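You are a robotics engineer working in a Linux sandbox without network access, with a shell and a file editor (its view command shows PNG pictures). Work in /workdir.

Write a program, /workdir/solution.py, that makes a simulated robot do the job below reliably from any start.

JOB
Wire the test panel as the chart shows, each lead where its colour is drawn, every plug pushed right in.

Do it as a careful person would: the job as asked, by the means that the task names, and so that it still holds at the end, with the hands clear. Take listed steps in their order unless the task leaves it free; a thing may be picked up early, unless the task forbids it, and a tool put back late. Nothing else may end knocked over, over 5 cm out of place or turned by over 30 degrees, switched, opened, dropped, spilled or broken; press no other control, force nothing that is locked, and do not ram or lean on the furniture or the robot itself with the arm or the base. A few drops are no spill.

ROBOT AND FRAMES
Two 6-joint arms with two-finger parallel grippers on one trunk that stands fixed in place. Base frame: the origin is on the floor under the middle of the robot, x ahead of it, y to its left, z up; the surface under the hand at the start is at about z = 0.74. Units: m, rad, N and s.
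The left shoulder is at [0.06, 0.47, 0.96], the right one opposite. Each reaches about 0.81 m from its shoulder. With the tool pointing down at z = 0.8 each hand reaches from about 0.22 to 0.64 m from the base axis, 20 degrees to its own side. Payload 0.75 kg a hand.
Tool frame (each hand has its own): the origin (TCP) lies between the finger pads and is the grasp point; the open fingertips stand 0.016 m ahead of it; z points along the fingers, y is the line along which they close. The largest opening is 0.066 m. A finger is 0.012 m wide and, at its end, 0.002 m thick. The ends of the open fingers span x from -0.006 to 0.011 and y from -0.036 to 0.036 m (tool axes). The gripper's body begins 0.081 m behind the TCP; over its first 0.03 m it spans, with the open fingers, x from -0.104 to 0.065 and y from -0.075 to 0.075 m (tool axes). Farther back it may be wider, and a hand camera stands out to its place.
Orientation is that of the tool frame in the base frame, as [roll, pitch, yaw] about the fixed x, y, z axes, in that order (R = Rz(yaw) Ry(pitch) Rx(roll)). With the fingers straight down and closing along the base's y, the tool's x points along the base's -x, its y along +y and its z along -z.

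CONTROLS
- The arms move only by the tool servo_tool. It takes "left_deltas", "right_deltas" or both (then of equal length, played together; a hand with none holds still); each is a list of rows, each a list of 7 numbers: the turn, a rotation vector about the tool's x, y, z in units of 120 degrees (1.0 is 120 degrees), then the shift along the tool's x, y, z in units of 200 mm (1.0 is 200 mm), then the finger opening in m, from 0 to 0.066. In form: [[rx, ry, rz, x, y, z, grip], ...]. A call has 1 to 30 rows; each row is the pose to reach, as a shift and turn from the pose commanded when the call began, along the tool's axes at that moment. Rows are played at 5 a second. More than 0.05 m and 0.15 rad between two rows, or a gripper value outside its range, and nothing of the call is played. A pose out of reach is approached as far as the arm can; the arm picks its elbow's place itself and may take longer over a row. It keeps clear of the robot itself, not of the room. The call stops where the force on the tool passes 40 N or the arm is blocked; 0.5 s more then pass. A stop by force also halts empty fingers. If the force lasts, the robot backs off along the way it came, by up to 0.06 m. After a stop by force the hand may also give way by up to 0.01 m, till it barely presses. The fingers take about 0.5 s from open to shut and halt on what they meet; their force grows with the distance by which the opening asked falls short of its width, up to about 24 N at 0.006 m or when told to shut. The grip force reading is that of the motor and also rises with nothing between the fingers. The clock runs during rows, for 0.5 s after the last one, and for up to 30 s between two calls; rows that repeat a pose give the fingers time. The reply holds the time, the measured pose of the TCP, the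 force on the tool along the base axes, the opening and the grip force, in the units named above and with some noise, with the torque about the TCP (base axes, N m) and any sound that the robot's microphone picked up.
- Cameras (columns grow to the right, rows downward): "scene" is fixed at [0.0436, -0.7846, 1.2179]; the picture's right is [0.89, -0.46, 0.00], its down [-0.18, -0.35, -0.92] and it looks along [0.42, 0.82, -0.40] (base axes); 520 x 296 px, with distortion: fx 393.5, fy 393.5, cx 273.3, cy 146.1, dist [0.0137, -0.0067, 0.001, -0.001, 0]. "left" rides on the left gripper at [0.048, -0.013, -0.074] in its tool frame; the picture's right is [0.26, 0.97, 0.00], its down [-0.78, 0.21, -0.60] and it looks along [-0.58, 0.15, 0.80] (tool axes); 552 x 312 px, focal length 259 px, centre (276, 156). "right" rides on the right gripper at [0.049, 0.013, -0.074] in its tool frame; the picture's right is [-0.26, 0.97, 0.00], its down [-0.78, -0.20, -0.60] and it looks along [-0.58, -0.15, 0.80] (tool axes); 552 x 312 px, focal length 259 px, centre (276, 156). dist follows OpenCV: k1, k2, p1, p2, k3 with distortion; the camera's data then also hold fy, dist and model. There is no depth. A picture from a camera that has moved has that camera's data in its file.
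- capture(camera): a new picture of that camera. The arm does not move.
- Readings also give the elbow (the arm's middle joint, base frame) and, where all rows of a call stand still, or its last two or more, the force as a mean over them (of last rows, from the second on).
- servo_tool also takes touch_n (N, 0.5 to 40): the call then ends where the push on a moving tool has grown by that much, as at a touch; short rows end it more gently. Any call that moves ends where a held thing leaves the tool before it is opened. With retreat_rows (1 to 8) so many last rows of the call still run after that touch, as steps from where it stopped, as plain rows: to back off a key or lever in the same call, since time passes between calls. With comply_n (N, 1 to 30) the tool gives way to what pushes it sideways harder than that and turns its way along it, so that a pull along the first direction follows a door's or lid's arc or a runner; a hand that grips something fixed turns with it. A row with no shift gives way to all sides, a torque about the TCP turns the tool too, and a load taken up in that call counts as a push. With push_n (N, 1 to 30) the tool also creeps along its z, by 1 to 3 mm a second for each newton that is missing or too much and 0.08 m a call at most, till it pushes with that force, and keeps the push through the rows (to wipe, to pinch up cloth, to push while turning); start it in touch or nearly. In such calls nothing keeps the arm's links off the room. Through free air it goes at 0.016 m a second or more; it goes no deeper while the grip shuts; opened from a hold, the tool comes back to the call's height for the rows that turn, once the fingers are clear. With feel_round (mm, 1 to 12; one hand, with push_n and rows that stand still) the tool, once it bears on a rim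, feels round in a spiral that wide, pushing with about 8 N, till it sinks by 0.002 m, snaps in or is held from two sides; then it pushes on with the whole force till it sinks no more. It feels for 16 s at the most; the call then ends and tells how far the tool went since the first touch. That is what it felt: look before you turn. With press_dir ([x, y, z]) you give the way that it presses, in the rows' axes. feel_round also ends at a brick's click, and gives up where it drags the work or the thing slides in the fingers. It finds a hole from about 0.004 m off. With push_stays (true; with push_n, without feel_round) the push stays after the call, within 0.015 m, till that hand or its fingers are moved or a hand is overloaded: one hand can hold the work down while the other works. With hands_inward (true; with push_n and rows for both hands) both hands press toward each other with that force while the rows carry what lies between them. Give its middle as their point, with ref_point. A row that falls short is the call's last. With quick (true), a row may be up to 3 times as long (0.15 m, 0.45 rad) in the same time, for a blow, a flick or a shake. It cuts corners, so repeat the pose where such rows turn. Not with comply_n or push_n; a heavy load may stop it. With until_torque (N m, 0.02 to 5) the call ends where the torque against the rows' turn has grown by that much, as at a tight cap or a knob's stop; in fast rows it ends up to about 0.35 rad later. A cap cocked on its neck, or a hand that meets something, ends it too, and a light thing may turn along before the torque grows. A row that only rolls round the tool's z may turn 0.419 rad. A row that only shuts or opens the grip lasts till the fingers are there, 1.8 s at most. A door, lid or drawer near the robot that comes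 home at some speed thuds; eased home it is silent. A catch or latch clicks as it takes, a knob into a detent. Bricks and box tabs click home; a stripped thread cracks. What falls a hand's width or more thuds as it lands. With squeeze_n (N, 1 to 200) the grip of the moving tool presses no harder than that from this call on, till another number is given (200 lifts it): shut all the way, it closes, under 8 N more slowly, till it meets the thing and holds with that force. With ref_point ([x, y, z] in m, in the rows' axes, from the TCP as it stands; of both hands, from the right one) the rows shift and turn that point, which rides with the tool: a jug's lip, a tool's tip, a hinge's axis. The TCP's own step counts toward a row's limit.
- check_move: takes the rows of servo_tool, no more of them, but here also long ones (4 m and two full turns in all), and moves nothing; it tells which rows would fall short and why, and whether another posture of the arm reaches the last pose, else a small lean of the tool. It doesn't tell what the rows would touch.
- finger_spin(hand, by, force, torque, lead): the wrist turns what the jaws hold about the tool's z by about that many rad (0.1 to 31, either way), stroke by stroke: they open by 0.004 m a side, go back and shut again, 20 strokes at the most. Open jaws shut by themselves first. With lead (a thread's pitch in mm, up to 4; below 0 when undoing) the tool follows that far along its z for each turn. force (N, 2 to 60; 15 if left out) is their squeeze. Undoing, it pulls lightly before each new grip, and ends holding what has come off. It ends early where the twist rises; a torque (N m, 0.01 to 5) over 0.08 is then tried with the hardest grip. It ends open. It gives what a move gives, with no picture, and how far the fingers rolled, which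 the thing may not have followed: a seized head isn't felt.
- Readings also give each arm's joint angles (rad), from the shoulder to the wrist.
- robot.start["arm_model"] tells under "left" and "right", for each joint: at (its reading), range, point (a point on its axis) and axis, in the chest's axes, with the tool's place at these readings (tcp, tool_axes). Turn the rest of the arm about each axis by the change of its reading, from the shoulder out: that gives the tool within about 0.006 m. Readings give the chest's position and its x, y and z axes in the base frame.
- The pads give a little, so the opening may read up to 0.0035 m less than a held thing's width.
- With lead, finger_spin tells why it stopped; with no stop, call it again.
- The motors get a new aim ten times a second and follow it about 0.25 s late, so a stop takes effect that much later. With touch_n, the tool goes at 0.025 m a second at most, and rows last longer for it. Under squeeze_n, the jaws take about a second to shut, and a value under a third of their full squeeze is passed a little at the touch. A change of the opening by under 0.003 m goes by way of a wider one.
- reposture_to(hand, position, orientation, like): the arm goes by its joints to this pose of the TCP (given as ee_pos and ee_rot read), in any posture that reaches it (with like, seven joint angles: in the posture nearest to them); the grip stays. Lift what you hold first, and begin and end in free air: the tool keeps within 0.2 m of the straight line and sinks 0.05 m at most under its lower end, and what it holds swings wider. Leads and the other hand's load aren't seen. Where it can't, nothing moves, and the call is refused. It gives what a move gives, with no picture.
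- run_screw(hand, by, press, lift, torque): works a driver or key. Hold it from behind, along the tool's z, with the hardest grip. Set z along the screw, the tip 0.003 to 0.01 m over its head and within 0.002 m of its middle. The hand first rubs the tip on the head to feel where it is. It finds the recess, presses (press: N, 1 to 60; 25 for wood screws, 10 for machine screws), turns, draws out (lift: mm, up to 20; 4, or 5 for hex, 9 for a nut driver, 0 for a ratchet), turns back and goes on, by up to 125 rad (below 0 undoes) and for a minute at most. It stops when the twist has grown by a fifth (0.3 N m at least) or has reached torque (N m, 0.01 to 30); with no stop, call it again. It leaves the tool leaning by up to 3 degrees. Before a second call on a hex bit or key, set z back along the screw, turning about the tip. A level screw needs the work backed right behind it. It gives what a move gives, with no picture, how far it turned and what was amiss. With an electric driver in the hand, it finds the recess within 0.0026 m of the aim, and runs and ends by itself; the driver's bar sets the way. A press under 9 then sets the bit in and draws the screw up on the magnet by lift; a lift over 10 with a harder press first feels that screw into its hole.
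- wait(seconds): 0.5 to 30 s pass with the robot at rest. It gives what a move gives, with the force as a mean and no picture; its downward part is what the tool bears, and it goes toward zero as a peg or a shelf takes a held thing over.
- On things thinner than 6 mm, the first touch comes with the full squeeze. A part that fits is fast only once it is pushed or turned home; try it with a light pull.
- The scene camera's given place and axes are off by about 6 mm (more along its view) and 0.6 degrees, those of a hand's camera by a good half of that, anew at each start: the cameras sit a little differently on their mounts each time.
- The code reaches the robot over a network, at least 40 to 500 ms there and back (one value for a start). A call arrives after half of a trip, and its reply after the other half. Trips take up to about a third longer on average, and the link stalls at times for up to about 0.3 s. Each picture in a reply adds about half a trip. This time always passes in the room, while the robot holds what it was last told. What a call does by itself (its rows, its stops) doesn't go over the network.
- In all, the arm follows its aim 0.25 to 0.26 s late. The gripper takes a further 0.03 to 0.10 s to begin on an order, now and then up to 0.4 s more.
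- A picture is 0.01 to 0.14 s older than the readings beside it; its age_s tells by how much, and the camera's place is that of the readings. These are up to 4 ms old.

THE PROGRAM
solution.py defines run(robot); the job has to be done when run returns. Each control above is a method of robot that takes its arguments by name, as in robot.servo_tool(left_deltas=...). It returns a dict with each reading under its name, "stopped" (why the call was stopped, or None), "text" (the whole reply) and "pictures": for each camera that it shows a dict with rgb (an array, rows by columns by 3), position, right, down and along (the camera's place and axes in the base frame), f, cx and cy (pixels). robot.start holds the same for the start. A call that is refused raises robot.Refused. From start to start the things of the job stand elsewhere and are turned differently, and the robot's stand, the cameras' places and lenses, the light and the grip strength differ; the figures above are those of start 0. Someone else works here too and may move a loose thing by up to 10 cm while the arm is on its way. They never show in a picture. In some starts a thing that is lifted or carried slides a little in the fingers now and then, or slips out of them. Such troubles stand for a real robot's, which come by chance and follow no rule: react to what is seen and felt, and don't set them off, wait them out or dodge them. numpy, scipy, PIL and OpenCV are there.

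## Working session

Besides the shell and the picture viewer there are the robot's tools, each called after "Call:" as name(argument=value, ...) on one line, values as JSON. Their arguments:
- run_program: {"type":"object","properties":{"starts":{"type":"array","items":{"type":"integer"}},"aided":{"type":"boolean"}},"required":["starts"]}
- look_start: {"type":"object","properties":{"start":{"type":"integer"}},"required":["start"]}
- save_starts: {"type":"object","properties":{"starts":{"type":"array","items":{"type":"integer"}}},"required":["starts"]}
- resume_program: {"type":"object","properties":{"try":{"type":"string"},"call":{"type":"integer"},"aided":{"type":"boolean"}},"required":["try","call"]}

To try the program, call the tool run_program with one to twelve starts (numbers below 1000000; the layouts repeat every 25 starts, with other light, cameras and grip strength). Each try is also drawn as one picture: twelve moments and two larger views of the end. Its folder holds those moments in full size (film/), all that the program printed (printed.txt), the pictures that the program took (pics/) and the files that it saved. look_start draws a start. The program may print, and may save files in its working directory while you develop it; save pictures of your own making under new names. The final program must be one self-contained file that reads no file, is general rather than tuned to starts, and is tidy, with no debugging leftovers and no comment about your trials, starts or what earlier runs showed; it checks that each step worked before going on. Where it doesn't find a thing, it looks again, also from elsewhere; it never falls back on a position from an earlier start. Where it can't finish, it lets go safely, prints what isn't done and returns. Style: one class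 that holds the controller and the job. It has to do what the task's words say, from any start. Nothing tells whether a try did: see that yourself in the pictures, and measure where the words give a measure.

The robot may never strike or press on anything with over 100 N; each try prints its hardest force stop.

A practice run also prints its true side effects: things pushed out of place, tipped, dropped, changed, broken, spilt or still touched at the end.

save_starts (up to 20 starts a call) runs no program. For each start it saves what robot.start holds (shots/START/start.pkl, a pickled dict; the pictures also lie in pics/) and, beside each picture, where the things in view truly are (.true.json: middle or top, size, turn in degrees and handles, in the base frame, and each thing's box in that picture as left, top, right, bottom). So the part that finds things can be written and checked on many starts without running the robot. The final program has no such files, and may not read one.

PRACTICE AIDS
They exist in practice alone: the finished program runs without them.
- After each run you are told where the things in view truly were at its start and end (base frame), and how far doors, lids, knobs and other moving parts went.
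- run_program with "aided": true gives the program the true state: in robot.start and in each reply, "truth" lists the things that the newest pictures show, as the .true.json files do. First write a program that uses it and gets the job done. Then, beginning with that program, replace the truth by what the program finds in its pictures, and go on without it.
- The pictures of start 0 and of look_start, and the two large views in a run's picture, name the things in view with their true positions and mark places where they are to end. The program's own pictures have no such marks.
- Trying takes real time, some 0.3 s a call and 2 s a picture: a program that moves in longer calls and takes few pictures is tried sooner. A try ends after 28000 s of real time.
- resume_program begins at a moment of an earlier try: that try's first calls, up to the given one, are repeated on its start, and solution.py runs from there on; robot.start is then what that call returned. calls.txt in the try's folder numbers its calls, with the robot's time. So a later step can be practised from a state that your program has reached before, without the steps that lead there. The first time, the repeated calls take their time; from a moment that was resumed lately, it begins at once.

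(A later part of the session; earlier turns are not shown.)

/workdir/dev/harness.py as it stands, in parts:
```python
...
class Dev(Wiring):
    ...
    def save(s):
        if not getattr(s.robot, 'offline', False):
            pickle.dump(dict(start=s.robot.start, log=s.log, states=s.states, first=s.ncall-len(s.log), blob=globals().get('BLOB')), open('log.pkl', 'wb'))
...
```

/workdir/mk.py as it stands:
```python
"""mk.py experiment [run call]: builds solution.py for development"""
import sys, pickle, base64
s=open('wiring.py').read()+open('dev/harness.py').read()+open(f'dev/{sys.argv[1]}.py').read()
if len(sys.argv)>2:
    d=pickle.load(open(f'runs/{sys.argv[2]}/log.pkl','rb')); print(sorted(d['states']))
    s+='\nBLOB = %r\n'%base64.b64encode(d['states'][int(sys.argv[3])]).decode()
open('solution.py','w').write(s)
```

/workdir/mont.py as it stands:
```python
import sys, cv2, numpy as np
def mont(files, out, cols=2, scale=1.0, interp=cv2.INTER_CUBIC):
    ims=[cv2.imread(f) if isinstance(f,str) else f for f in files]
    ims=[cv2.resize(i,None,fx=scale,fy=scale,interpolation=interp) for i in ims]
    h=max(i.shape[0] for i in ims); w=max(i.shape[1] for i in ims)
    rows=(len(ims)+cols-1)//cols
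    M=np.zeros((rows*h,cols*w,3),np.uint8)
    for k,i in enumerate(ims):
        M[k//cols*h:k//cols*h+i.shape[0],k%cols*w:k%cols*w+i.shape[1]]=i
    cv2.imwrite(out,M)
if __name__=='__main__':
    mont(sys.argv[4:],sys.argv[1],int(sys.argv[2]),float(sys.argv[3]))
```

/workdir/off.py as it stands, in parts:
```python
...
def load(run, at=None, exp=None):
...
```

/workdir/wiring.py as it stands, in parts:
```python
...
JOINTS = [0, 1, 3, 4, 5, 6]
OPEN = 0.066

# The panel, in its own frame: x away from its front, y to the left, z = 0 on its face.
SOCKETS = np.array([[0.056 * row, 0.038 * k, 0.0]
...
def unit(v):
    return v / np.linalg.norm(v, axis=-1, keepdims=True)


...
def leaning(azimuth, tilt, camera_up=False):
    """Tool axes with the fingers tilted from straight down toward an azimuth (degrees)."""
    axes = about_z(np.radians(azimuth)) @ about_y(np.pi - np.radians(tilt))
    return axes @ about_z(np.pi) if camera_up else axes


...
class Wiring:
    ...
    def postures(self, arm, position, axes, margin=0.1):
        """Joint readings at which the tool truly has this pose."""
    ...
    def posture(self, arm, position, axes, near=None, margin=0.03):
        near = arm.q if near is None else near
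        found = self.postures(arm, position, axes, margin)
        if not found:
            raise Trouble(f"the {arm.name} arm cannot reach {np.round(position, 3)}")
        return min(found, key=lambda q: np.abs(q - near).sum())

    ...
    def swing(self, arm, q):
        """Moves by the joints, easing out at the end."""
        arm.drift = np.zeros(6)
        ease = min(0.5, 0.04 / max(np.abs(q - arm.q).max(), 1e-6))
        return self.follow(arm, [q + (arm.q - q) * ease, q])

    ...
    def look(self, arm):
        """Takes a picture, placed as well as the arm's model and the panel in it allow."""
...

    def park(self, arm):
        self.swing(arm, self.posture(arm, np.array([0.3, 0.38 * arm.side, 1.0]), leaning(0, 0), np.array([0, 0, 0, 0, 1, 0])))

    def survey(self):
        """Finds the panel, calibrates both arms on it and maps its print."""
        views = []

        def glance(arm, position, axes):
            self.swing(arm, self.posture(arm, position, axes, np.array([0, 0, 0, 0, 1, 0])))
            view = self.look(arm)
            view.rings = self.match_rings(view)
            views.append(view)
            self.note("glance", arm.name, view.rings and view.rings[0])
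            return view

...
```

View /workdir/v/a.png

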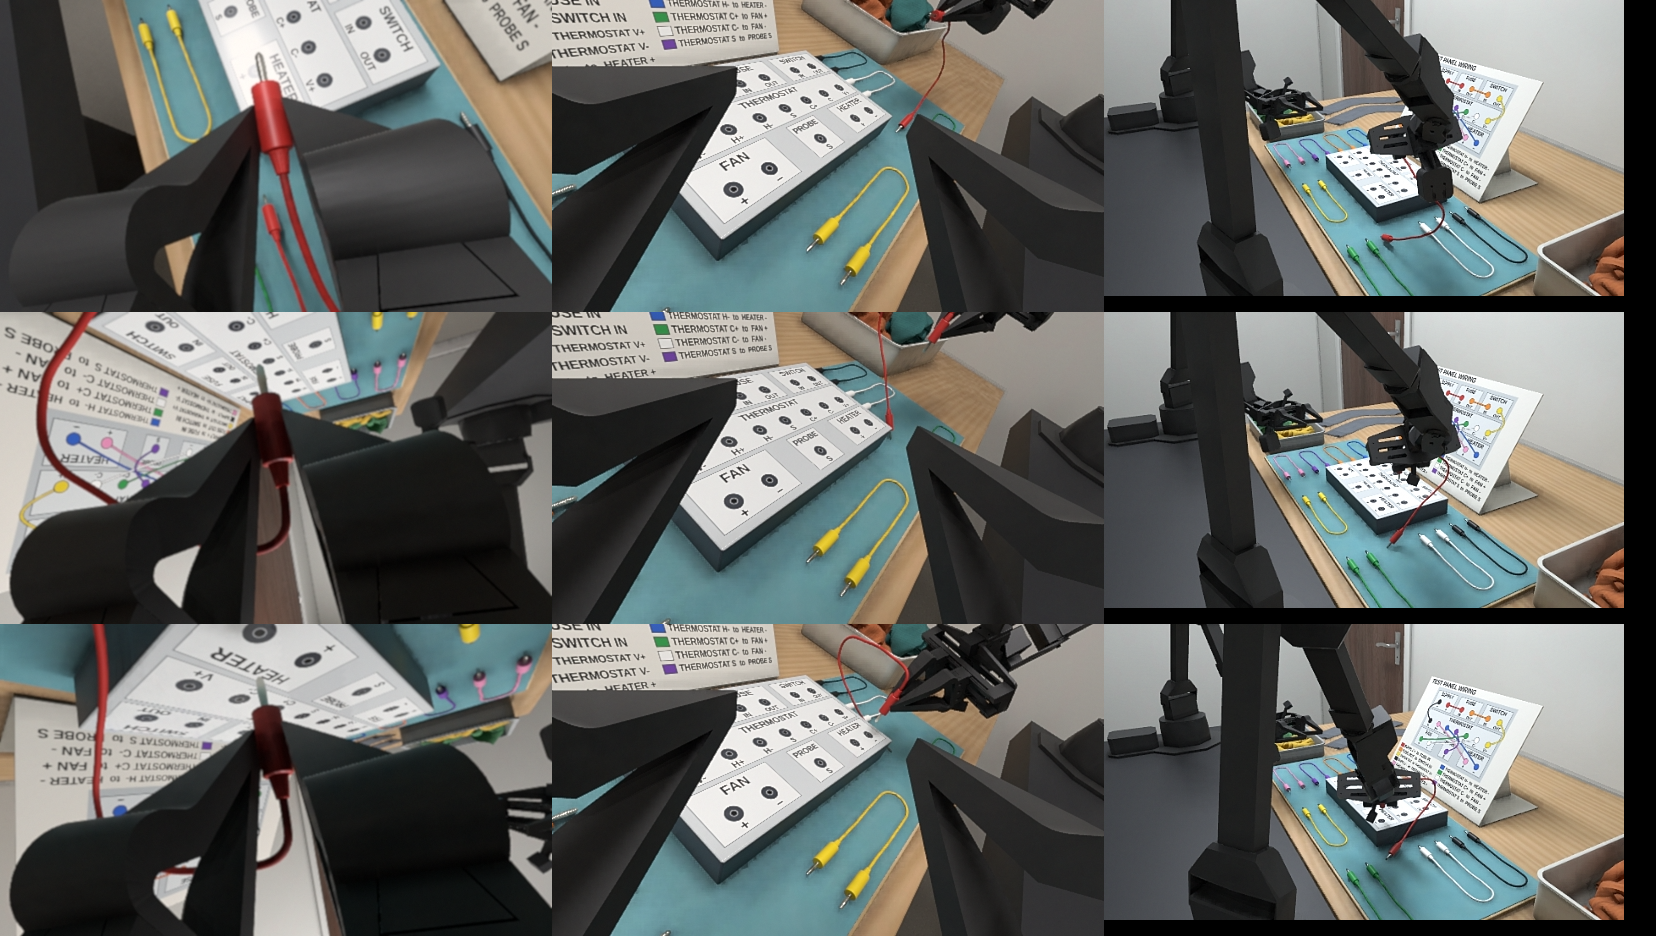

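```bash
cd /workdir && python - <<'E'
s=open('wiring.py').read()
old='''        def glance(arm, position, axes):
            self.swing(arm, self.posture(arm, position, axes, np.array([0, 0, 0, 0, 1, 0])))
            view = self.look(arm)
'''
new='''        def glance(arm, position, axes):
            view = self.look_from(arm, position, axes)
'''
assert old in s
s=s.replace(old,new)
old='''    def park(self, arm):
        self.swing(arm, self.posture(arm, np.array([0.3, 0.38 * arm.side, 1.0]), leaning(0, 0), np.array([0, 0, 0, 0, 1, 0])))
'''
new='''    def park(self, arm):
        self.swing(arm, self.posture(arm, np.array([0.3, 0.38 * arm.side, 1.0]), leaning(0, 0), EASY))

    def look_from(self, arm, position, axes):
        """Takes a picture from a pose, or from the nearest one toward the shoulder in reach."""
        inward = unit((arm.shoulder - position) * [1, 1, 0])
        while not self.postures(arm, position, axes) and position @ inward < arm.shoulder @ inward:
            position = position + 0.01 * inward
        self.swing(arm, self.posture(arm, position, axes, EASY))
        return self.look(arm)
'''
assert old in s
s=s.replace(old,new)
s=s.replace('''OPEN = 0.066
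''','''OPEN = 0.066
EASY = np.array([0, 0, 0, 0, 1, 0])
''',1)
open('wiring.py','w').write(s)
E
python mk.py e5
```

```text
(no output)
```

Call:
run_program(starts=[0,21])

```text
start 0: the program ran to its end; ended at 140 s after 87 calls; force stops 0; side effects: none; picture: runs/010_start0/film.png
truly, at the start (base frame, m): red test lead middle [0.37, -0.336, 0.754]; red test plug middle [0.35, -0.24, 0.757], turned -97.0 degrees; red test plug middle [0.39, -0.24, 0.757], turned -86.0 degrees; orange test lead middle [0.45, 0.276, 0.754]; orange test plug middle [0.43, 0.18, 0.757], turned -96.0 degrees; orange test plug middle [0.47, 0.18, 0.757], turned -84.0 degrees; yellow test lead middle [0.292, -0.066, 0.754]; yellow test plug middle [0.272, 0.03, 0.757], turned -72.0 degrees; yellow test plug middle [0.312, 0.03, 0.757], turned -106.0 degrees; black test lead middle [0.53, -0.336, 0.754]; black test plug middle [0.51, -0.24, 0.757], turned -106.0 degrees; black test plug middle [0.55, -0.24, 0.757], turned -57.0 degrees; pink test lead middle [0.29, 0.276, 0.754]; pink test plug middle [0.27, 0.18, 0.757], turned -116.0 degrees; pink test plug middle [0.31, 0.18, 0.757], turned -57.0 degrees; blue test lead middle [0.53, 0.276, 0.754]
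truly, at the end (base frame, m): red test lead middle [0.37, -0.336, 0.754]; red test plug middle [0.35, -0.24, 0.757], turned -97.0 degrees; red test plug middle [0.39, -0.24, 0.757], turned -86.0 degrees; orange test lead middle [0.45, 0.276, 0.754]; yellow test lead middle [0.292, -0.066, 0.754]; yellow test plug middle [0.272, 0.03, 0.757], turned -72.0 degrees; yellow test plug middle [0.312, 0.03, 0.757], turned -106.0 degrees; black test lead middle [0.53, -0.336, 0.754]; black test plug middle [0.51, -0.24, 0.757], turned -106.0 degrees; black test plug middle [0.55, -0.24, 0.757], turned -57.0 degrees; pink test lead middle [0.29, 0.276, 0.754]; pink test plug middle [0.27, 0.18, 0.757], turned -116.0 degrees; pink test plug middle [0.31, 0.18, 0.757], turned -57.0 degrees; blue test lead middle [0.53, 0.276, 0.754]; green test lead middle [0.29, -0.336, 0.754]; green test plug middle [0.27, -0.24, 0.757], turned -106.0 degrees
3    83 fix left 11 11 [-0.0877 -0.07 -0.4713] [-0.0085 0.0815 -0.1099] 0.05867
  52    93    83 err [-1.8 -0.8 0.6] [0.0675 0.2429 -0.4264] [0.82 0.7 1.34 -0.13 0.57 0.04]
  54    95    85 fix left 10 10 [-0.2442 -0.099 -0.1455] [-0.0206 0.0904 -0.1168] 0.06753
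  54    95    85 err [-1.441 -1.356 0.6234] [-0.2068 0.0871 -0.3961] [0.81 0.71 1.34 -0.13 0.55 0.05]
  59   105    90 fix right 25 25 [-1.173 0.179 0.277] [0.1815 0.1556 0.2077] 0.09695
  59   105    90 err [-1.1 3.3 2.4] [0.36 0.1096 0.5408] [1.07 0.75 1.27 -0.89 0.83 1.46]
  61   107   101 fix right 30 30 [-0.7559 0.0524 0.5838] [0.1462 0.2149 0.1483] 0.1293
  61   107   101 err [-1.079 -0.5587 -0.2827] [0.0418 0.0516 -0.2315] [1.1 0.8 1.3 -0.9 0.8 1.5]
  63   111   104 fix right 29 29 [-0.5249 0.0139 0.5015] [0.081 0.1753 0.1141] 0.1183
  63   111   104 err [-0.5 2.2 0.4] [0.1587 0.0891 0.1785] [1.1 0.8 1.3 -0.9 0.8 1.5]
  65   113   106 fix right 30 30 [-0.3807 0.0513 0.1941] [0.083 0.1586 0.0885] 0.1467
  65   113   106 err [-1.9 -0.4 -2.2] [-0.0552 0.1501 0.3416] [1.1 0.8 1.3 -1 0.8 1.5]
  69   119   109 fix right 26 26 [-0.1928 0.351 0.0966] [-0.0619 0.2367 0.034] 0.1059
  69   119   109 err [0.0227 -0.5379 0.0253] [0.0591 0.3474 0.1117] [0.86 0.6 1.45 -0.06 0.62 0.14]
  71   122   111 fix right 22 22 [-0.1001 0.2 0.0932] [-0.0278 0.1973 0.0497] 0.124
  71   122   111 err [0.1639 -0.3885 -1.154] [0.0185 0.3253 0.1774] [0.86 0.64 1.46 -0.07 0.57 0.14]
  73   123   117 fix right 22 22 [-0.1525 0.2906 0.1548] [-0.0744 0.1443 0.0693] 0.1261
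  73   123   117 err [0.5 -1.5 -1.7] [-0.221 0.0759 0.0296] [0.86 0.64 1.46 -0.08 0.56 0.15]
  75   125   119 fix right 23 23 [-0.1512 0.4487 0.1823] [0.0022 0.1834 0.035] 0.1278
  75   125   119 err [0.9 -0 -1.7] [0.1527 0.1164 -0.3585] [0.86 0.65 1.46 -0.09 0.55 0.16]
  79   130   122 fix right 20 20 [-0.1668 0.4545 -0.0526] [-0.0221 0.0692 0.0068] 0.08609
  79   130   122 err [-0.6 -0.2 -4.1] [-0.0751 0.4541 -0.0133] [0.7 0.6 1.5 0 0.6 -0]
  81   132   123 fix right 18 18 [-0.0186 0.3385 -0.0128] [-0.0114 0.0911 0.0152] 0.08902
  81   132   123 err [0.061 0.2811 -0.2842] [0.031 0.3005 -0.0606] [0.7 0.6 1.5 0 0.5 -0]
  83   133   124 fix right 19 19 [-0.1329 0.0593 -0.0486] [-0.0088 0.0535 0.0242] 0.07998
  83   133   124 err [0.3 0.7 2.1] [0.3843 -0.0736 -0.0752] [0.7 0.6 1.5 0 0.5 -0]
  85   135   125 fix right 20 20 [0.0028 0.5456 -0.1343] [0.0273 0.0848 0.0163] 0.09018
  85   135   125 err [-1.5 0.6 -1.2] [0.3712 0.2932 -0.1648] [0.7 0.6 1.5 0 0.5 -0]

start 21: the program crashed; ended at 102 s after 56 calls; force stops 0; side effects: none; picture: runs/010_start21/film.png
truly, at the start (base frame, m): red test lead middle [0.42, -0.236, 0.754]; red test plug middle [0.4, -0.14, 0.757], turned -97.0 degrees; red test plug middle [0.44, -0.14, 0.757], turned -86.0 degrees; orange test lead middle [0.5, 0.376, 0.754]; orange test plug middle [0.48, 0.28, 0.757], turned -96.0 degrees; orange test plug middle [0.52, 0.28, 0.757], turned -84.0 degrees; yellow test lead middle [0.342, 0.034, 0.754]; yellow test plug middle [0.322, 0.13, 0.757], turned -72.0 degrees; yellow test plug middle [0.362, 0.13, 0.757], turned -106.0 degrees; black test lead middle [0.58, -0.236, 0.754]; black test plug middle [0.56, -0.14, 0.757], turned -106.0 degrees; black test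 plug middle [0.6, -0.14, 0.757], turned -57.0 degrees; pink test lead middle [0.34, 0.376, 0.754]; pink test plug middle [0.32, 0.28, 0.757], turned -116.0 degrees; pink test plug middle [0.36, 0.28, 0.757], turned -57.0 degrees; blue test lead middle [0.58, 0.376, 0.754]
truly, at the end (base frame, m): red test lead middle [0.42, -0.236, 0.754]; red test plug middle [0.4, -0.14, 0.757], turned -97.0 degrees; red test plug middle [0.44, -0.14, 0.757], turned -86.0 degrees; orange test lead middle [0.5, 0.376, 0.754]; orange test plug middle [0.48, 0.28, 0.757], turned -96.0 degrees; orange test plug middle [0.52, 0.28, 0.757], turned -84.0 degrees; yellow test lead middle [0.342, 0.034, 0.754]; yellow test plug middle [0.322, 0.13, 0.757], turned -72.0 degrees; yellow test plug middle [0.362, 0.13, 0.757], turned -106.0 degrees; black test lead middle [0.58, -0.236, 0.754]; black test plug middle [0.56, -0.14, 0.757], turned -106.0 degrees; black test plug middle [0.6, -0.14, 0.757], turned -57.0 degrees; pink test lead middle [0.34, 0.376, 0.754]; pink test plug middle [0.32, 0.28, 0.757], turned -116.0 degrees; pink test plug middle [0.36, 0.28, 0.757], turned -57.0 degrees; blue test lead middle [0.58, 0.376, 0.754]
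83 -0.0347] 0.08936
  32    73    68 err [1.395 0.6346 0.8336] [0.0339 0.2341 0.1661] [0.9 0.6 1.7 -1.2 0.5 1.6]
  34    75    69 fix left 31 31 [0.532 0.0366 -0.582] [-0.2481 -0.0063 -0.0677] 0.1043
  34    75    69 err [1.6 1.5 0.3] [0.1908 -0.159 0.0285] [0.9 0.6 1.7 -1.2 0.5 1.7]
  38    81    73 fix left 28 28 [0.0192 0.3195 -0.5021] [-0.2728 0.0484 -0.0977] 0.06125
  38    81    73 err [0.1 2 -1.3] [0.2927 0.3972 0.1106] [0.75 0.61 1.43 -0 0.59 -0.01]
  40    83    76 fix left 23 23 [0.1896 0.3445 -0.1811] [-0.2449 0.0751 -0.1125] 0.062
  40    83    76 err [1 2.2 -1.1] [0.5875 -0.333 -0.6743] [0.75 0.64 1.45 -0.01 0.54 -0.02]
  42    85    78 fix left 24 24 [-0.1132 0.5292 -0.3726] [-0.2185 0.0703 -0.0953] 0.06684
  42    85    78 err [0.2944 1.036 0.25] [-0.1866 0.2622 0.6713] [0.75 0.64 1.45 -0.01 0.54 0.01]
  44    87    80 fix left 24 24 [-0.2092 0.2044 -0.2555] [-0.2382 0.0285 -0.1011] 0.0776
  44    87    80 err [0.0529 0.5154 -1.311] [0.1026 0.1716 -0.0293] [0.75 0.66 1.45 -0 0.53 -0.01]
  48    92    83 fix left 19 19 [-0.3174 -0.1963 -0.6922] [-0.1385 -0.0675 -0.0414] 0.06708
  48    92    83 err [-0.1 -2.9 -0] [-0.2792 -0.1655 -0.3393] [0.58 0.61 1.44 0.09 0.58 -0.16]
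  50    93    85 fix left 21 21 [-0.1794 -0.1475 -0.7496] [-0.1259 0.0159 -0.0769] 0.06251
  50    93    85 err [0 -2 0.1] [-0.0594 0.0817 -0.1923] [0.58 0.64 1.45 0.09 0.54 -0.17]
  52    95    86 fix left 21 21 [0.0717 -0.1174 -0.4586] [-0.1259 0.0183 -0.0776] 0.06043
  52    95    86 err [0.4 -2 0.1] [-0.0902 -0.0641 -0.3211] [0.58 0.64 1.45 0.09 0.54 -0.17]
  54    97    88 fix left 22 22 [0.1134 -0.2671 -0.5186] [-0.1341 0.033 -0.0743] 0.07726
  54    97    88 err [-0.2373 -0.8585 0.1552] [-0.0406 0.2053 0.2246] [0.58 0.64 1.46 0.09 0.53 -0.16]
Traceback (most recent call last):
  File "solution.py", line 690, in run
    experiment(d)
    ~~~~~~~~~~^^^
  File "solution.py", line 699, in experiment
    d.swing(arm, d.posture(arm, p+[0, 0, .09], R, np.array([0, 0, 0, 0, 1, 0]))); arm.grip = 0.012
                 ~~~~~~~~~^^^^^^^^^^^^^^^^^^^^^^^^^^^^^^^^^^^^^^^^^^^^^^^^^^^^^
  File "solution.py", line 199, in posture
    raise Trouble(f"the {arm.name} arm cannot reach {np.round(position, 3)}")
<run_path>.Trouble: the right arm cannot reach [0.488 0.103 0.884]
```

```bash
cd /workdir && head -50 runs/010_start0/printed.txt | cut -c1-200; cat > dev/t1.py <<'E'
import sys; sys.path.insert(0,'/workdir')
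from off import *
import pickle
r=pickle.load(open('runs/010_start0/log.pkl','rb')); print(r['states'].keys())
at=list(r['states'])[0]
d,G=load('010_start0',at)
t=np.clip(d.texture*220,0,255).astype(np.uint8)
t=cv2.cvtColor(t,cv2.COLOR_GRAY2BGR)
for m in d.marks: cv2.circle(t,tuple(int(v) for v in ((m[:2]+G['FACE'])/G['TEXEL'])[::-1]),3,(0,0,255),-1)
cv2.imwrite('v/a.png',cv2.resize(t[::-1,::-1],None,fx=2,fy=2,interpolation=cv2.INTER_CUBIC))
E
python dev/t1.py
```

```text
   3     4     3 glance left [ 1  2  3  4  5  6  7  8  9 10 11 12 13 14 15]
   5     7     5 glance left [ 0  1  2  3  4  7  8  9 10 13 14 15 16 17]
   7    10     7 glance left [ 1  2  3  4  5  6  7  8  9 10 11 12 14 15]
   9    12     8 glance left [ 0  1  2  3  4  5  6  7  8  9 10 11 12 15]
  11    18    11 glance left [ 0  1  3  8 13 14 15 16]
  13    20    13 glance left [ 0  1  2  3  4  6  9 10 11 12 13 14 15 16 17]
  16    28    16 glance right [ 1  2  3  4  8  9 10 11 13 14 15 16 17]
  18    30    18 glance right [ 0  1  2  3  4  5  7  8  9 10 11 12 15 16]
  20    33    20 glance right [ 0  1  2  3  4  5  6  7  8  9 10 11 12]
  22    38    23 glance right [ 4  5  9 10 11 12 14 15 16 17]
  24    41    24 glance right None
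  25    45    32 calibrated [0.4422 -0.0268 0.7929 0.0166] 0.2313 1.538
  25    45    50 MARK surveyed
  25    45    50 [-2 -0.2 0.1 3.5 1.2 4.4] [-2.3 -1.2 -0] [-5.5 2.1 2.5] [0.2216 0.1413 -0.3562]
  25    45    50 [0.7 0 -0.2 -0.4 -2.1 -0] [4 -6 0] [0.9263 0.6996 -1.062] [-0.2364 -0.2273 0.2771]
  28    68    58 fix left 18 18 [-0.4162 -0.0799 -0.5233] [-0.0852 -0.139 -0.001] 0.1132
  28    68    58 err [-2.9 -1.6 -0.8] [-0.0685 0.0517 -0.4409] [1.1 0.69 1.4 -1.01 0.71 1.44]
  30    70    61 fix left 28 29 [-0.0811 0.436 0.7271] [-0.1041 0.2035 -0.0563] 0.173
  30    70    61 err [-2.7 -1.3 -0.2] [-0.1162 0.2406 -0.5769] [1.1 0.73 1.41 -1.05 0.69 1.49]
  32    71    65 fix left 28 29 [-0.0078 0.3395 0.396] [-0.1006 0.1356 -0.0416] 0.1703
  32    71    65 err [-0.5358 -0.7589 0.3869] [0.1427 -0.1341 -0.0206] [1.1 0.7 1.4 -1.1 0.7 1.5]
  34    73    67 fix left 28 28 [-0.0353 0.1002 0.3465] [-0.092 0.1513 -0.0435] 0.1664
  34    73    67 err [-1.1 -1.9 0.6] [-0.0392 -0.0161 -0.4619] [1.1 0.7 1.4 -1.1 0.7 1.5]
  38    79    70 fix left 20 20 [-0.1415 0.164 -0.0742] [-0.0649 0.0591 -0.0729] 0.0777
  38    79    70 err [-1.2 -0.7 -2.4] [0.2646 0.2001 -0.3292] [0.98 0.75 1.18 -0.18 0.68 0.14]
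  40    80    73 fix left 18 18 [-0.01 0.0771 0.0245] [-0.0461 0.1042 -0.0709] 0.09759
  40    80    73 err [-0.3972 -0.6665 -0.0754] [0.1848 0.0394 -0.1528] [0.98 0.78 1.19 -0.19 0.64 0.16]
  42    83    75 fix left 17 17 [0.0983 0.1235 0.1596] [-0.0294 0.1547 -0.0686] 0.1037
  42    83    75 err [-0.9 -0.1 -2.1] [0.1403 0.0101 -0.1891] [0.98 0.78 1.2 -0.19 0.63 0.16]
  44    85    77 fix left 16 16 [0.1471 -0.0161 0.1519] [-0.03 0.1217 -0.0911] 0.1109
  44    85    77 err [-0.7943 -0.3723 -0.4063] [-0.0269 0.0082 -0.3119] [0.98 0.78 1.21 -0.19 0.62 0.16]
  48    90    79 fix left 14 14 [-0.4782 -0.2464 -0.3123] [0.063 -0.0223 -0.0706] 0.07726
  48    90    79 err [-2.1 -0.7 1.2] [-0.4302 -0.1194 -0.1053] [0.81 0.66 1.33 -0.12 0.6 0.05]
  50    91    81 fix left 10 10 [-0.193 -0.1716 -0.1758] [0.0053 0.1021 -0.1317] 0.05667
  50    91    81 err [-2.2 0.5 -1.9] [0.3397 0.5886 -0.0101] [0.81 0.7 1.34 -0.13 0.57 0.06]
  52    93    83 fix left 11 11 [-0.0877 -0.07 -0.4713] [-0.0085 0.0815 -0.1099] 0.05867
  52    93    83 err [-1.8 -0.8 0.6] [0.0675 0.2429 -0.4264] [0.82 0.7 1.34 -0.13 0.57 0.04]
  54    95    85 fix left 10 10 [-0.2442 -0.099 -0.1455] [-0.0206 0.0904 -0.1168] 0.06753
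  54    95    85 err [-1.441 -1.356 0.6234] [-0.2068 0.0871 -0.3961] [0.81 0.71 1.34 -0.13 0.55 0.05]
  59   105    90 fix right 25 25 [-1.173 0.179 0.277] [0.1815 0.1556 0.2077] 0.09695
  59   105    90 err [-1.1 3.3 2.4] [0.36 0.1096 0.5408] [1.07 0.75 1.27 -0.89 0.83 1.46]
  61   107   101 fix right 30 30 [-0.7559 0.0524 0.5838] [0.1462 0.2149 0.1483] 0.1293
  61   107   101 err [-1.079 -0.5587 -0.2827] [0.0418 0.0516 -0.2315] [1.1 0.8 1.3 -0.9 0.8 1.5]
  63   111   104 fix right 29 29 [-0.5249 0.0139 0.5015] [0.081 0.1753 0.1141] 0.1183
  63   111   104 err [-0.5 2.2 0.4] [0.1587 0.0891 0.1785] [1.1 0.8 1.3 -0.9 0.8 1.5]
  65   113   106 fix right 30 30 [-0.3807 0.0513 0.1941] [0.083 0.1586 0.0885] 0.1467
  65   113   106 err [-1.9 -0.4 -2.2] [-0.0552 0.1501 0.3416] [1.1 0.8 1.3 -1 0.8 1.5]
  69   119   109 fix right 26 26 [-0.1928 0.351 0.0966] [-0.0619 0.2367 0.034] 0.1059
  69   119   109 err [0.0227 -0.5379 0.0253] [0.0591 0.3474 0.1117] [0.86 0.6 1.45 -0.06 0.62 0.14]
  71   122   111 fix right 22 22 [-0.1001 0.2 0.0932] [-0.0278 0.1973 0.0497] 0.124Traceback (most recent call last):
  File "/workdir/dev/t1.py", line 4, in <module>
    r=pickle.load(open('runs/010_start0/log.pkl','rb')); print(r['states'].keys())
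                  ~~~~^^^^^^^^^^^^^^^^^^^^^^^^^^^^^^^^
FileNotFoundError: [Errno 2] No such file or directory: 'runs/010_start0/log.pkl'
```

View /workdir/v/a.png

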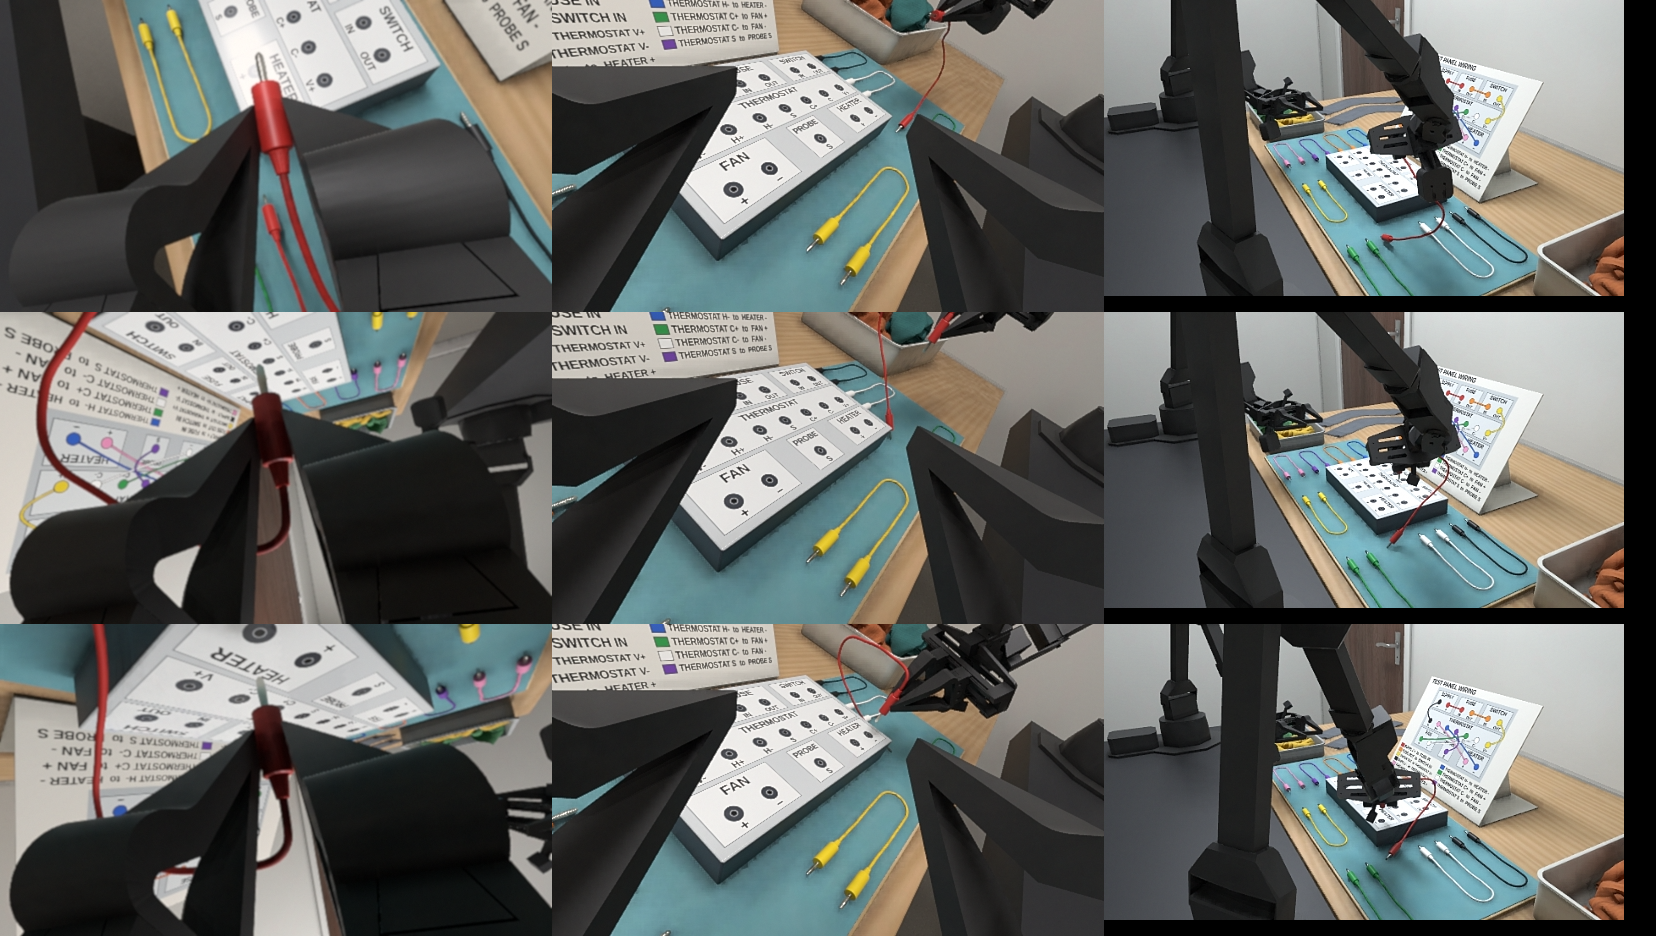

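```bash
cd /workdir && ls -la runs/010_start0 runs/010_start21 runs/009_start0 runs/008_start0 runs/007_start0; ls runs/010_start0/pics | wc -l; tail -3 runs/010_start0/printed.txt | cut -c1-300; head -5 runs/010_start0/calls.txt | cut -c1-300; ls -la runs/010_start0/pics | head; cat runs/010_start0/pics/003_left.json
```

```text
runs/007_start0:
total 9884
drwxr-xr-x  4 agent agent    4096 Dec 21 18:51 .
drwxr-xr-x 15 agent agent    4096 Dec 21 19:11 ..
-rw-r--r--  1 agent agent     898 Jan  1  1970 calls.txt
drwxr-xr-x  2 agent agent    4096 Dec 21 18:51 film
-rw-r--r--  1 agent agent 1081904 Jan  1  1970 film.png
-rw-r--r--  1 agent agent 9000138 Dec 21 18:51 log.pkl
drwxr-xr-x  2 agent agent    4096 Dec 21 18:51 pics
-rw-r--r--  1 agent agent    2074 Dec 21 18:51 printed.txt
-rw-r--r--  1 agent agent    6205 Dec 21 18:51 solution.py

runs/008_start0:
total 30480
drwxr-xr-x  4 agent agent     4096 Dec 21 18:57 .
drwxr-xr-x 15 agent agent     4096 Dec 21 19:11 ..
-rw-r--r--  1 agent agent     3506 Jan  1  1970 calls.txt
drwxr-xr-x  2 agent agent     4096 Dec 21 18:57 film
-rw-r--r--  1 agent agent  1487510 Jan  1  1970 film.png
-rw-r--r--  1 agent agent 29686138 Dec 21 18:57 log.pkl
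drwxr-xr-x  2 agent agent     4096 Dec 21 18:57 pics
-rw-r--r--  1 agent agent        0 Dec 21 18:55 printed.txt
-rw-r--r--  1 agent agent     9215 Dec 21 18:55 solution.py

runs/009_start0:
total 1164
drwxr-xr-x  4 agent agent    4096 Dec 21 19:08 .
drwxr-xr-x 15 agent agent    4096 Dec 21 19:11 ..
-rw-r--r--  1 agent agent     163 Jan  1  1970 calls.txt
drwxr-xr-x  2 agent agent    4096 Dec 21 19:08 film
-rw-r--r--  1 agent agent 1127102 Jan  1  1970 film.png
drwxr-xr-x  2 agent agent    4096 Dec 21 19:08 pics
-rw-r--r--  1 agent agent    1406 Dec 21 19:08 printed.txt
-rw-r--r--  1 agent agent   36341 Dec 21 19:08 solution.py

runs/010_start0:
total 1500
drwxr-xr-x  4 agent agent    4096 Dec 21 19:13 .
drwxr-xr-x 15 agent agent    4096 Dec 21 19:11 ..
-rw-r--r--  1 agent agent    1739 Jan  1  1970 calls.txt
drwxr-xr-x  2 agent agent    4096 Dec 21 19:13 film
-rw-r--r--  1 agent agent 1467494 Jan  1  1970 film.png
drwxr-xr-x  2 agent agent    4096 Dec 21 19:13 pics
-rw-r--r--  1 agent agent    5387 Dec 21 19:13 printed.txt
-rw-r--r--  1 agent agent   36729 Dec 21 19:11 solution.py

runs/010_start21:
total 1644
drwxr-xr-x  4 agent agent    4096 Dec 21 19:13 .
drwxr-xr-x 15 agent agent    4096 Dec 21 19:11 ..
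-rw-r--r--  1 agent agent    1094 Jan  1  1970 calls.txt
drwxr-xr-x  2 agent agent    4096 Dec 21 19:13 film
-rw-r--r--  1 agent agent 1620443 Jan  1  1970 film.png
drwxr-xr-x  2 agent agent    4096 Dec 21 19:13 pics
-rw-r--r--  1 agent agent    3981 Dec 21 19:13 printed.txt
-rw-r--r--  1 agent agent   36729 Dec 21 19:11 solution.py
76
  83   133   124 err [0.3 0.7 2.1] [0.3843 -0.0736 -0.0752] [0.7 0.6 1.5 0 0.5 -0]
  85   135   125 fix right 20 20 [0.0028 0.5456 -0.1343] [0.0273 0.0848 0.0163] 0.09018
  85   135   125 err [-1.5 0.6 -1.2] [0.3712 0.2932 -0.1648] [0.7 0.6 1.5 0 0.5 -0]
1 2.3 s servo_tool
2 4.5 s servo_tool
3 4.7 s capture
4 7.2 s servo_tool
5 7.4 s capture
total 8780
drwxr-xr-x 2 agent agent   4096 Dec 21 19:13 .
drwxr-xr-x 4 agent agent   4096 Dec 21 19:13 ..
-rw-r--r-- 1 agent agent    198 Jan  1  1970 000_left.json
-rw-r--r-- 1 agent agent 265649 Jan  1  1970 000_left.png
-rw-r--r-- 1 agent agent    200 Jan  1  1970 000_right.json
-rw-r--r-- 1 agent agent 231251 Jan  1  1970 000_right.png
-rw-r--r-- 1 agent agent    275 Jan  1  1970 000_scene.json
-rw-r--r-- 1 agent agent 236668 Jan  1  1970 000_scene.png
-rw-r--r-- 1 agent agent    200 Jan  1  1970 003_left.json
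{"position": [0.3157, 0.0744, 1.0557], "right": [0.4995, 0.8663, -0.0009], "down": [0.6918, -0.3983, 0.6023], "along": [0.5213, -0.3015, -0.7983], "f": 258.6, "cx": 276.0, "cy": 156.0, "age_s": 0.021}
```

```bash
cd /workdir && sed -i "s/if not getattr(s.robot, 'offline', False):/if getattr(s.robot, 'offline', False) is not True:/" dev/harness.py && python - <<'E'
import cv2, numpy as np
from mont import mont
P='runs/007_start0/pics/'
a=cv2.imread(P+'031_right.png')[30:210,215:335]
b=cv2.imread(P+'051_right.png')[30:210,215:335]
c=cv2.imread(P+'052_left.png')[200:290,250:340]
b2=(255*(b/255.)**0.5).astype(np.uint8)
mont([a,b2,cv2.resize(c,None,fx=1.33,fy=1.33,interpolation=cv2.INTER_CUBIC)],'v/a.png',3,4.5)
E
```

```text
(no output)
```

View /workdir/v/a.png

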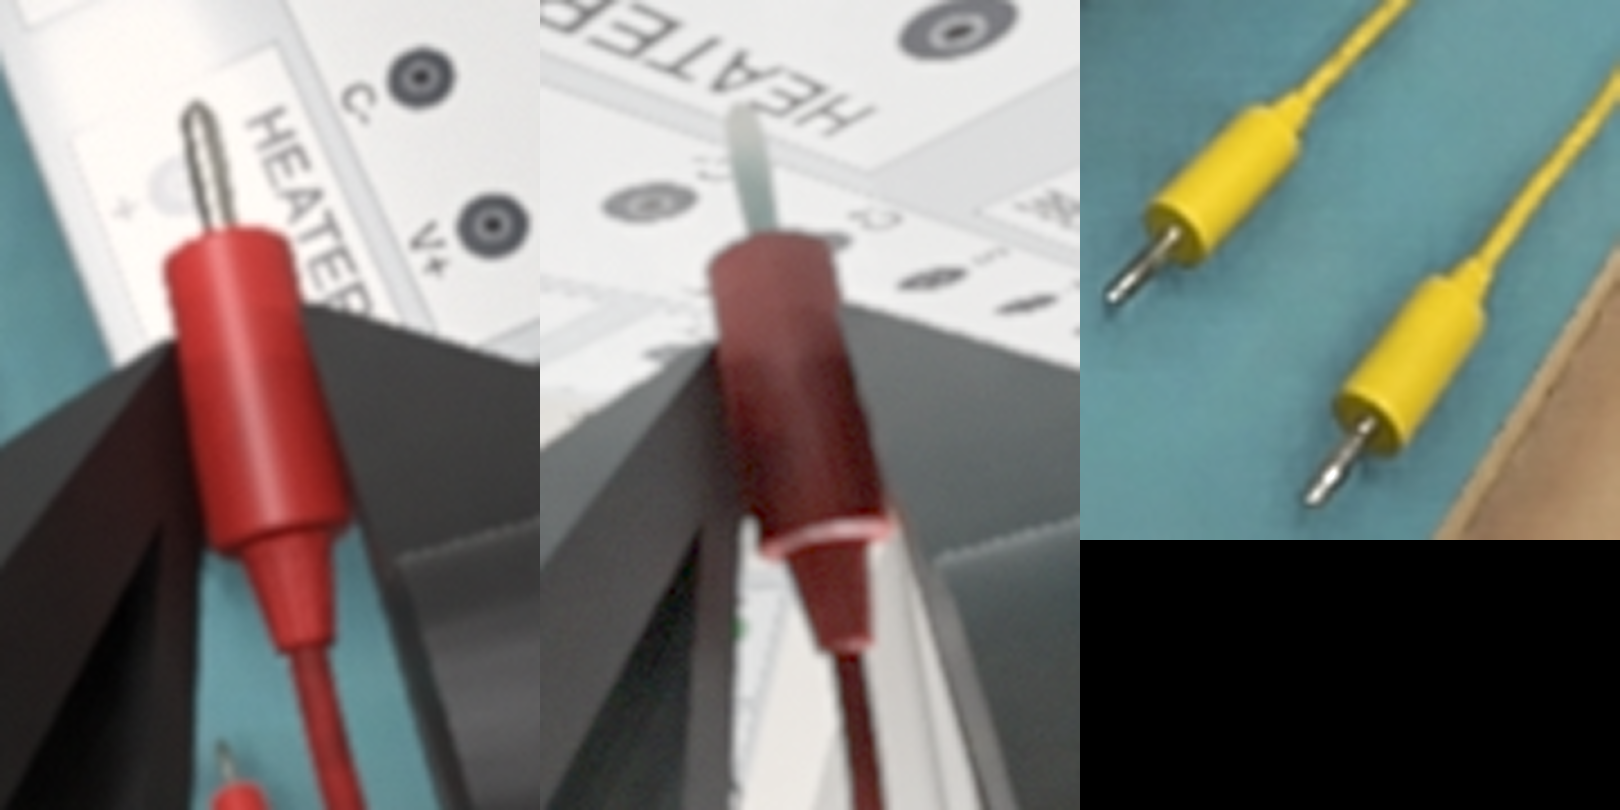

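```bash
cd /workdir && ls runs/004_start0/pics/*left.png runs/003_start12/pics/*left.png; cat dev/e1.py; python mont.py v/a.png 3 1.0 $(ls runs/004_start0/pics/*left.png | head -9)
```

```text
runs/003_start12/pics/000_left.png
runs/004_start0/pics/000_left.png
runs/004_start0/pics/004_left.png
runs/004_start0/pics/007_left.png
runs/004_start0/pics/009_left.png
runs/004_start0/pics/012_left.png
runs/004_start0/pics/015_left.png
runs/004_start0/pics/020_left.png
runs/004_start0/pics/022_left.png
def run(robot):
    b = B(robot)
    try:
        r = b.move('right', [0.30, -0.33, 1.02]); print(r['text']); print(list(r['pictures'])); b.show('right')
        r = b.cap('right'); print(b.log[-1][2]['text'])
        b.move('left', [0.33, 0.0, 0.95], frame(0, 0, False), g=0.0); b.show('left'); b.cap('left')
        b.move('left', [0.33, 0.0, 0.95], frame(0, 0, False), g=0.066); b.show('left'); b.cap('left')
        b.move('left', [0.40, 0.05, 0.97], frame(-45, 36, True)); b.show('left'); b.cap('left'); b.cap('scene')
        b.move('left', [0.44, 0.0, 0.90], frame(-60, 40, True)); b.show('left'); b.cap('left'); b.cap('scene')
        b.move('left', [0.44, 0.05, 0.85], frame(-60, 40, True)); b.show('left'); b.cap('left')
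        b.move('left', [0.35, 0.1, 1.0], frame(-45, 20, True)); b.show('left')
        b.move('left', [0.35, 0.1, 1.0], frame(0, 0, False)); b.show('left')
        b.move('left', [0.42, 0.05, 0.97], frame(0, 20, False)); b.show('left'); b.cap('left')
        b.move('left', [0.35, 0.28, 0.92], frame(0, 0, False)); b.show('left'); b.cap('left')
        r = b.call('wait', seconds=5); b.show('left'); print(r['text'])
        r = b.call('check_move', left_deltas=[[0,0,0,-2,0,0,0.06]]); print(r)
        print([(l[0], round(l[3], 1)) for l in b.log])
    finally:
        b.save()
```

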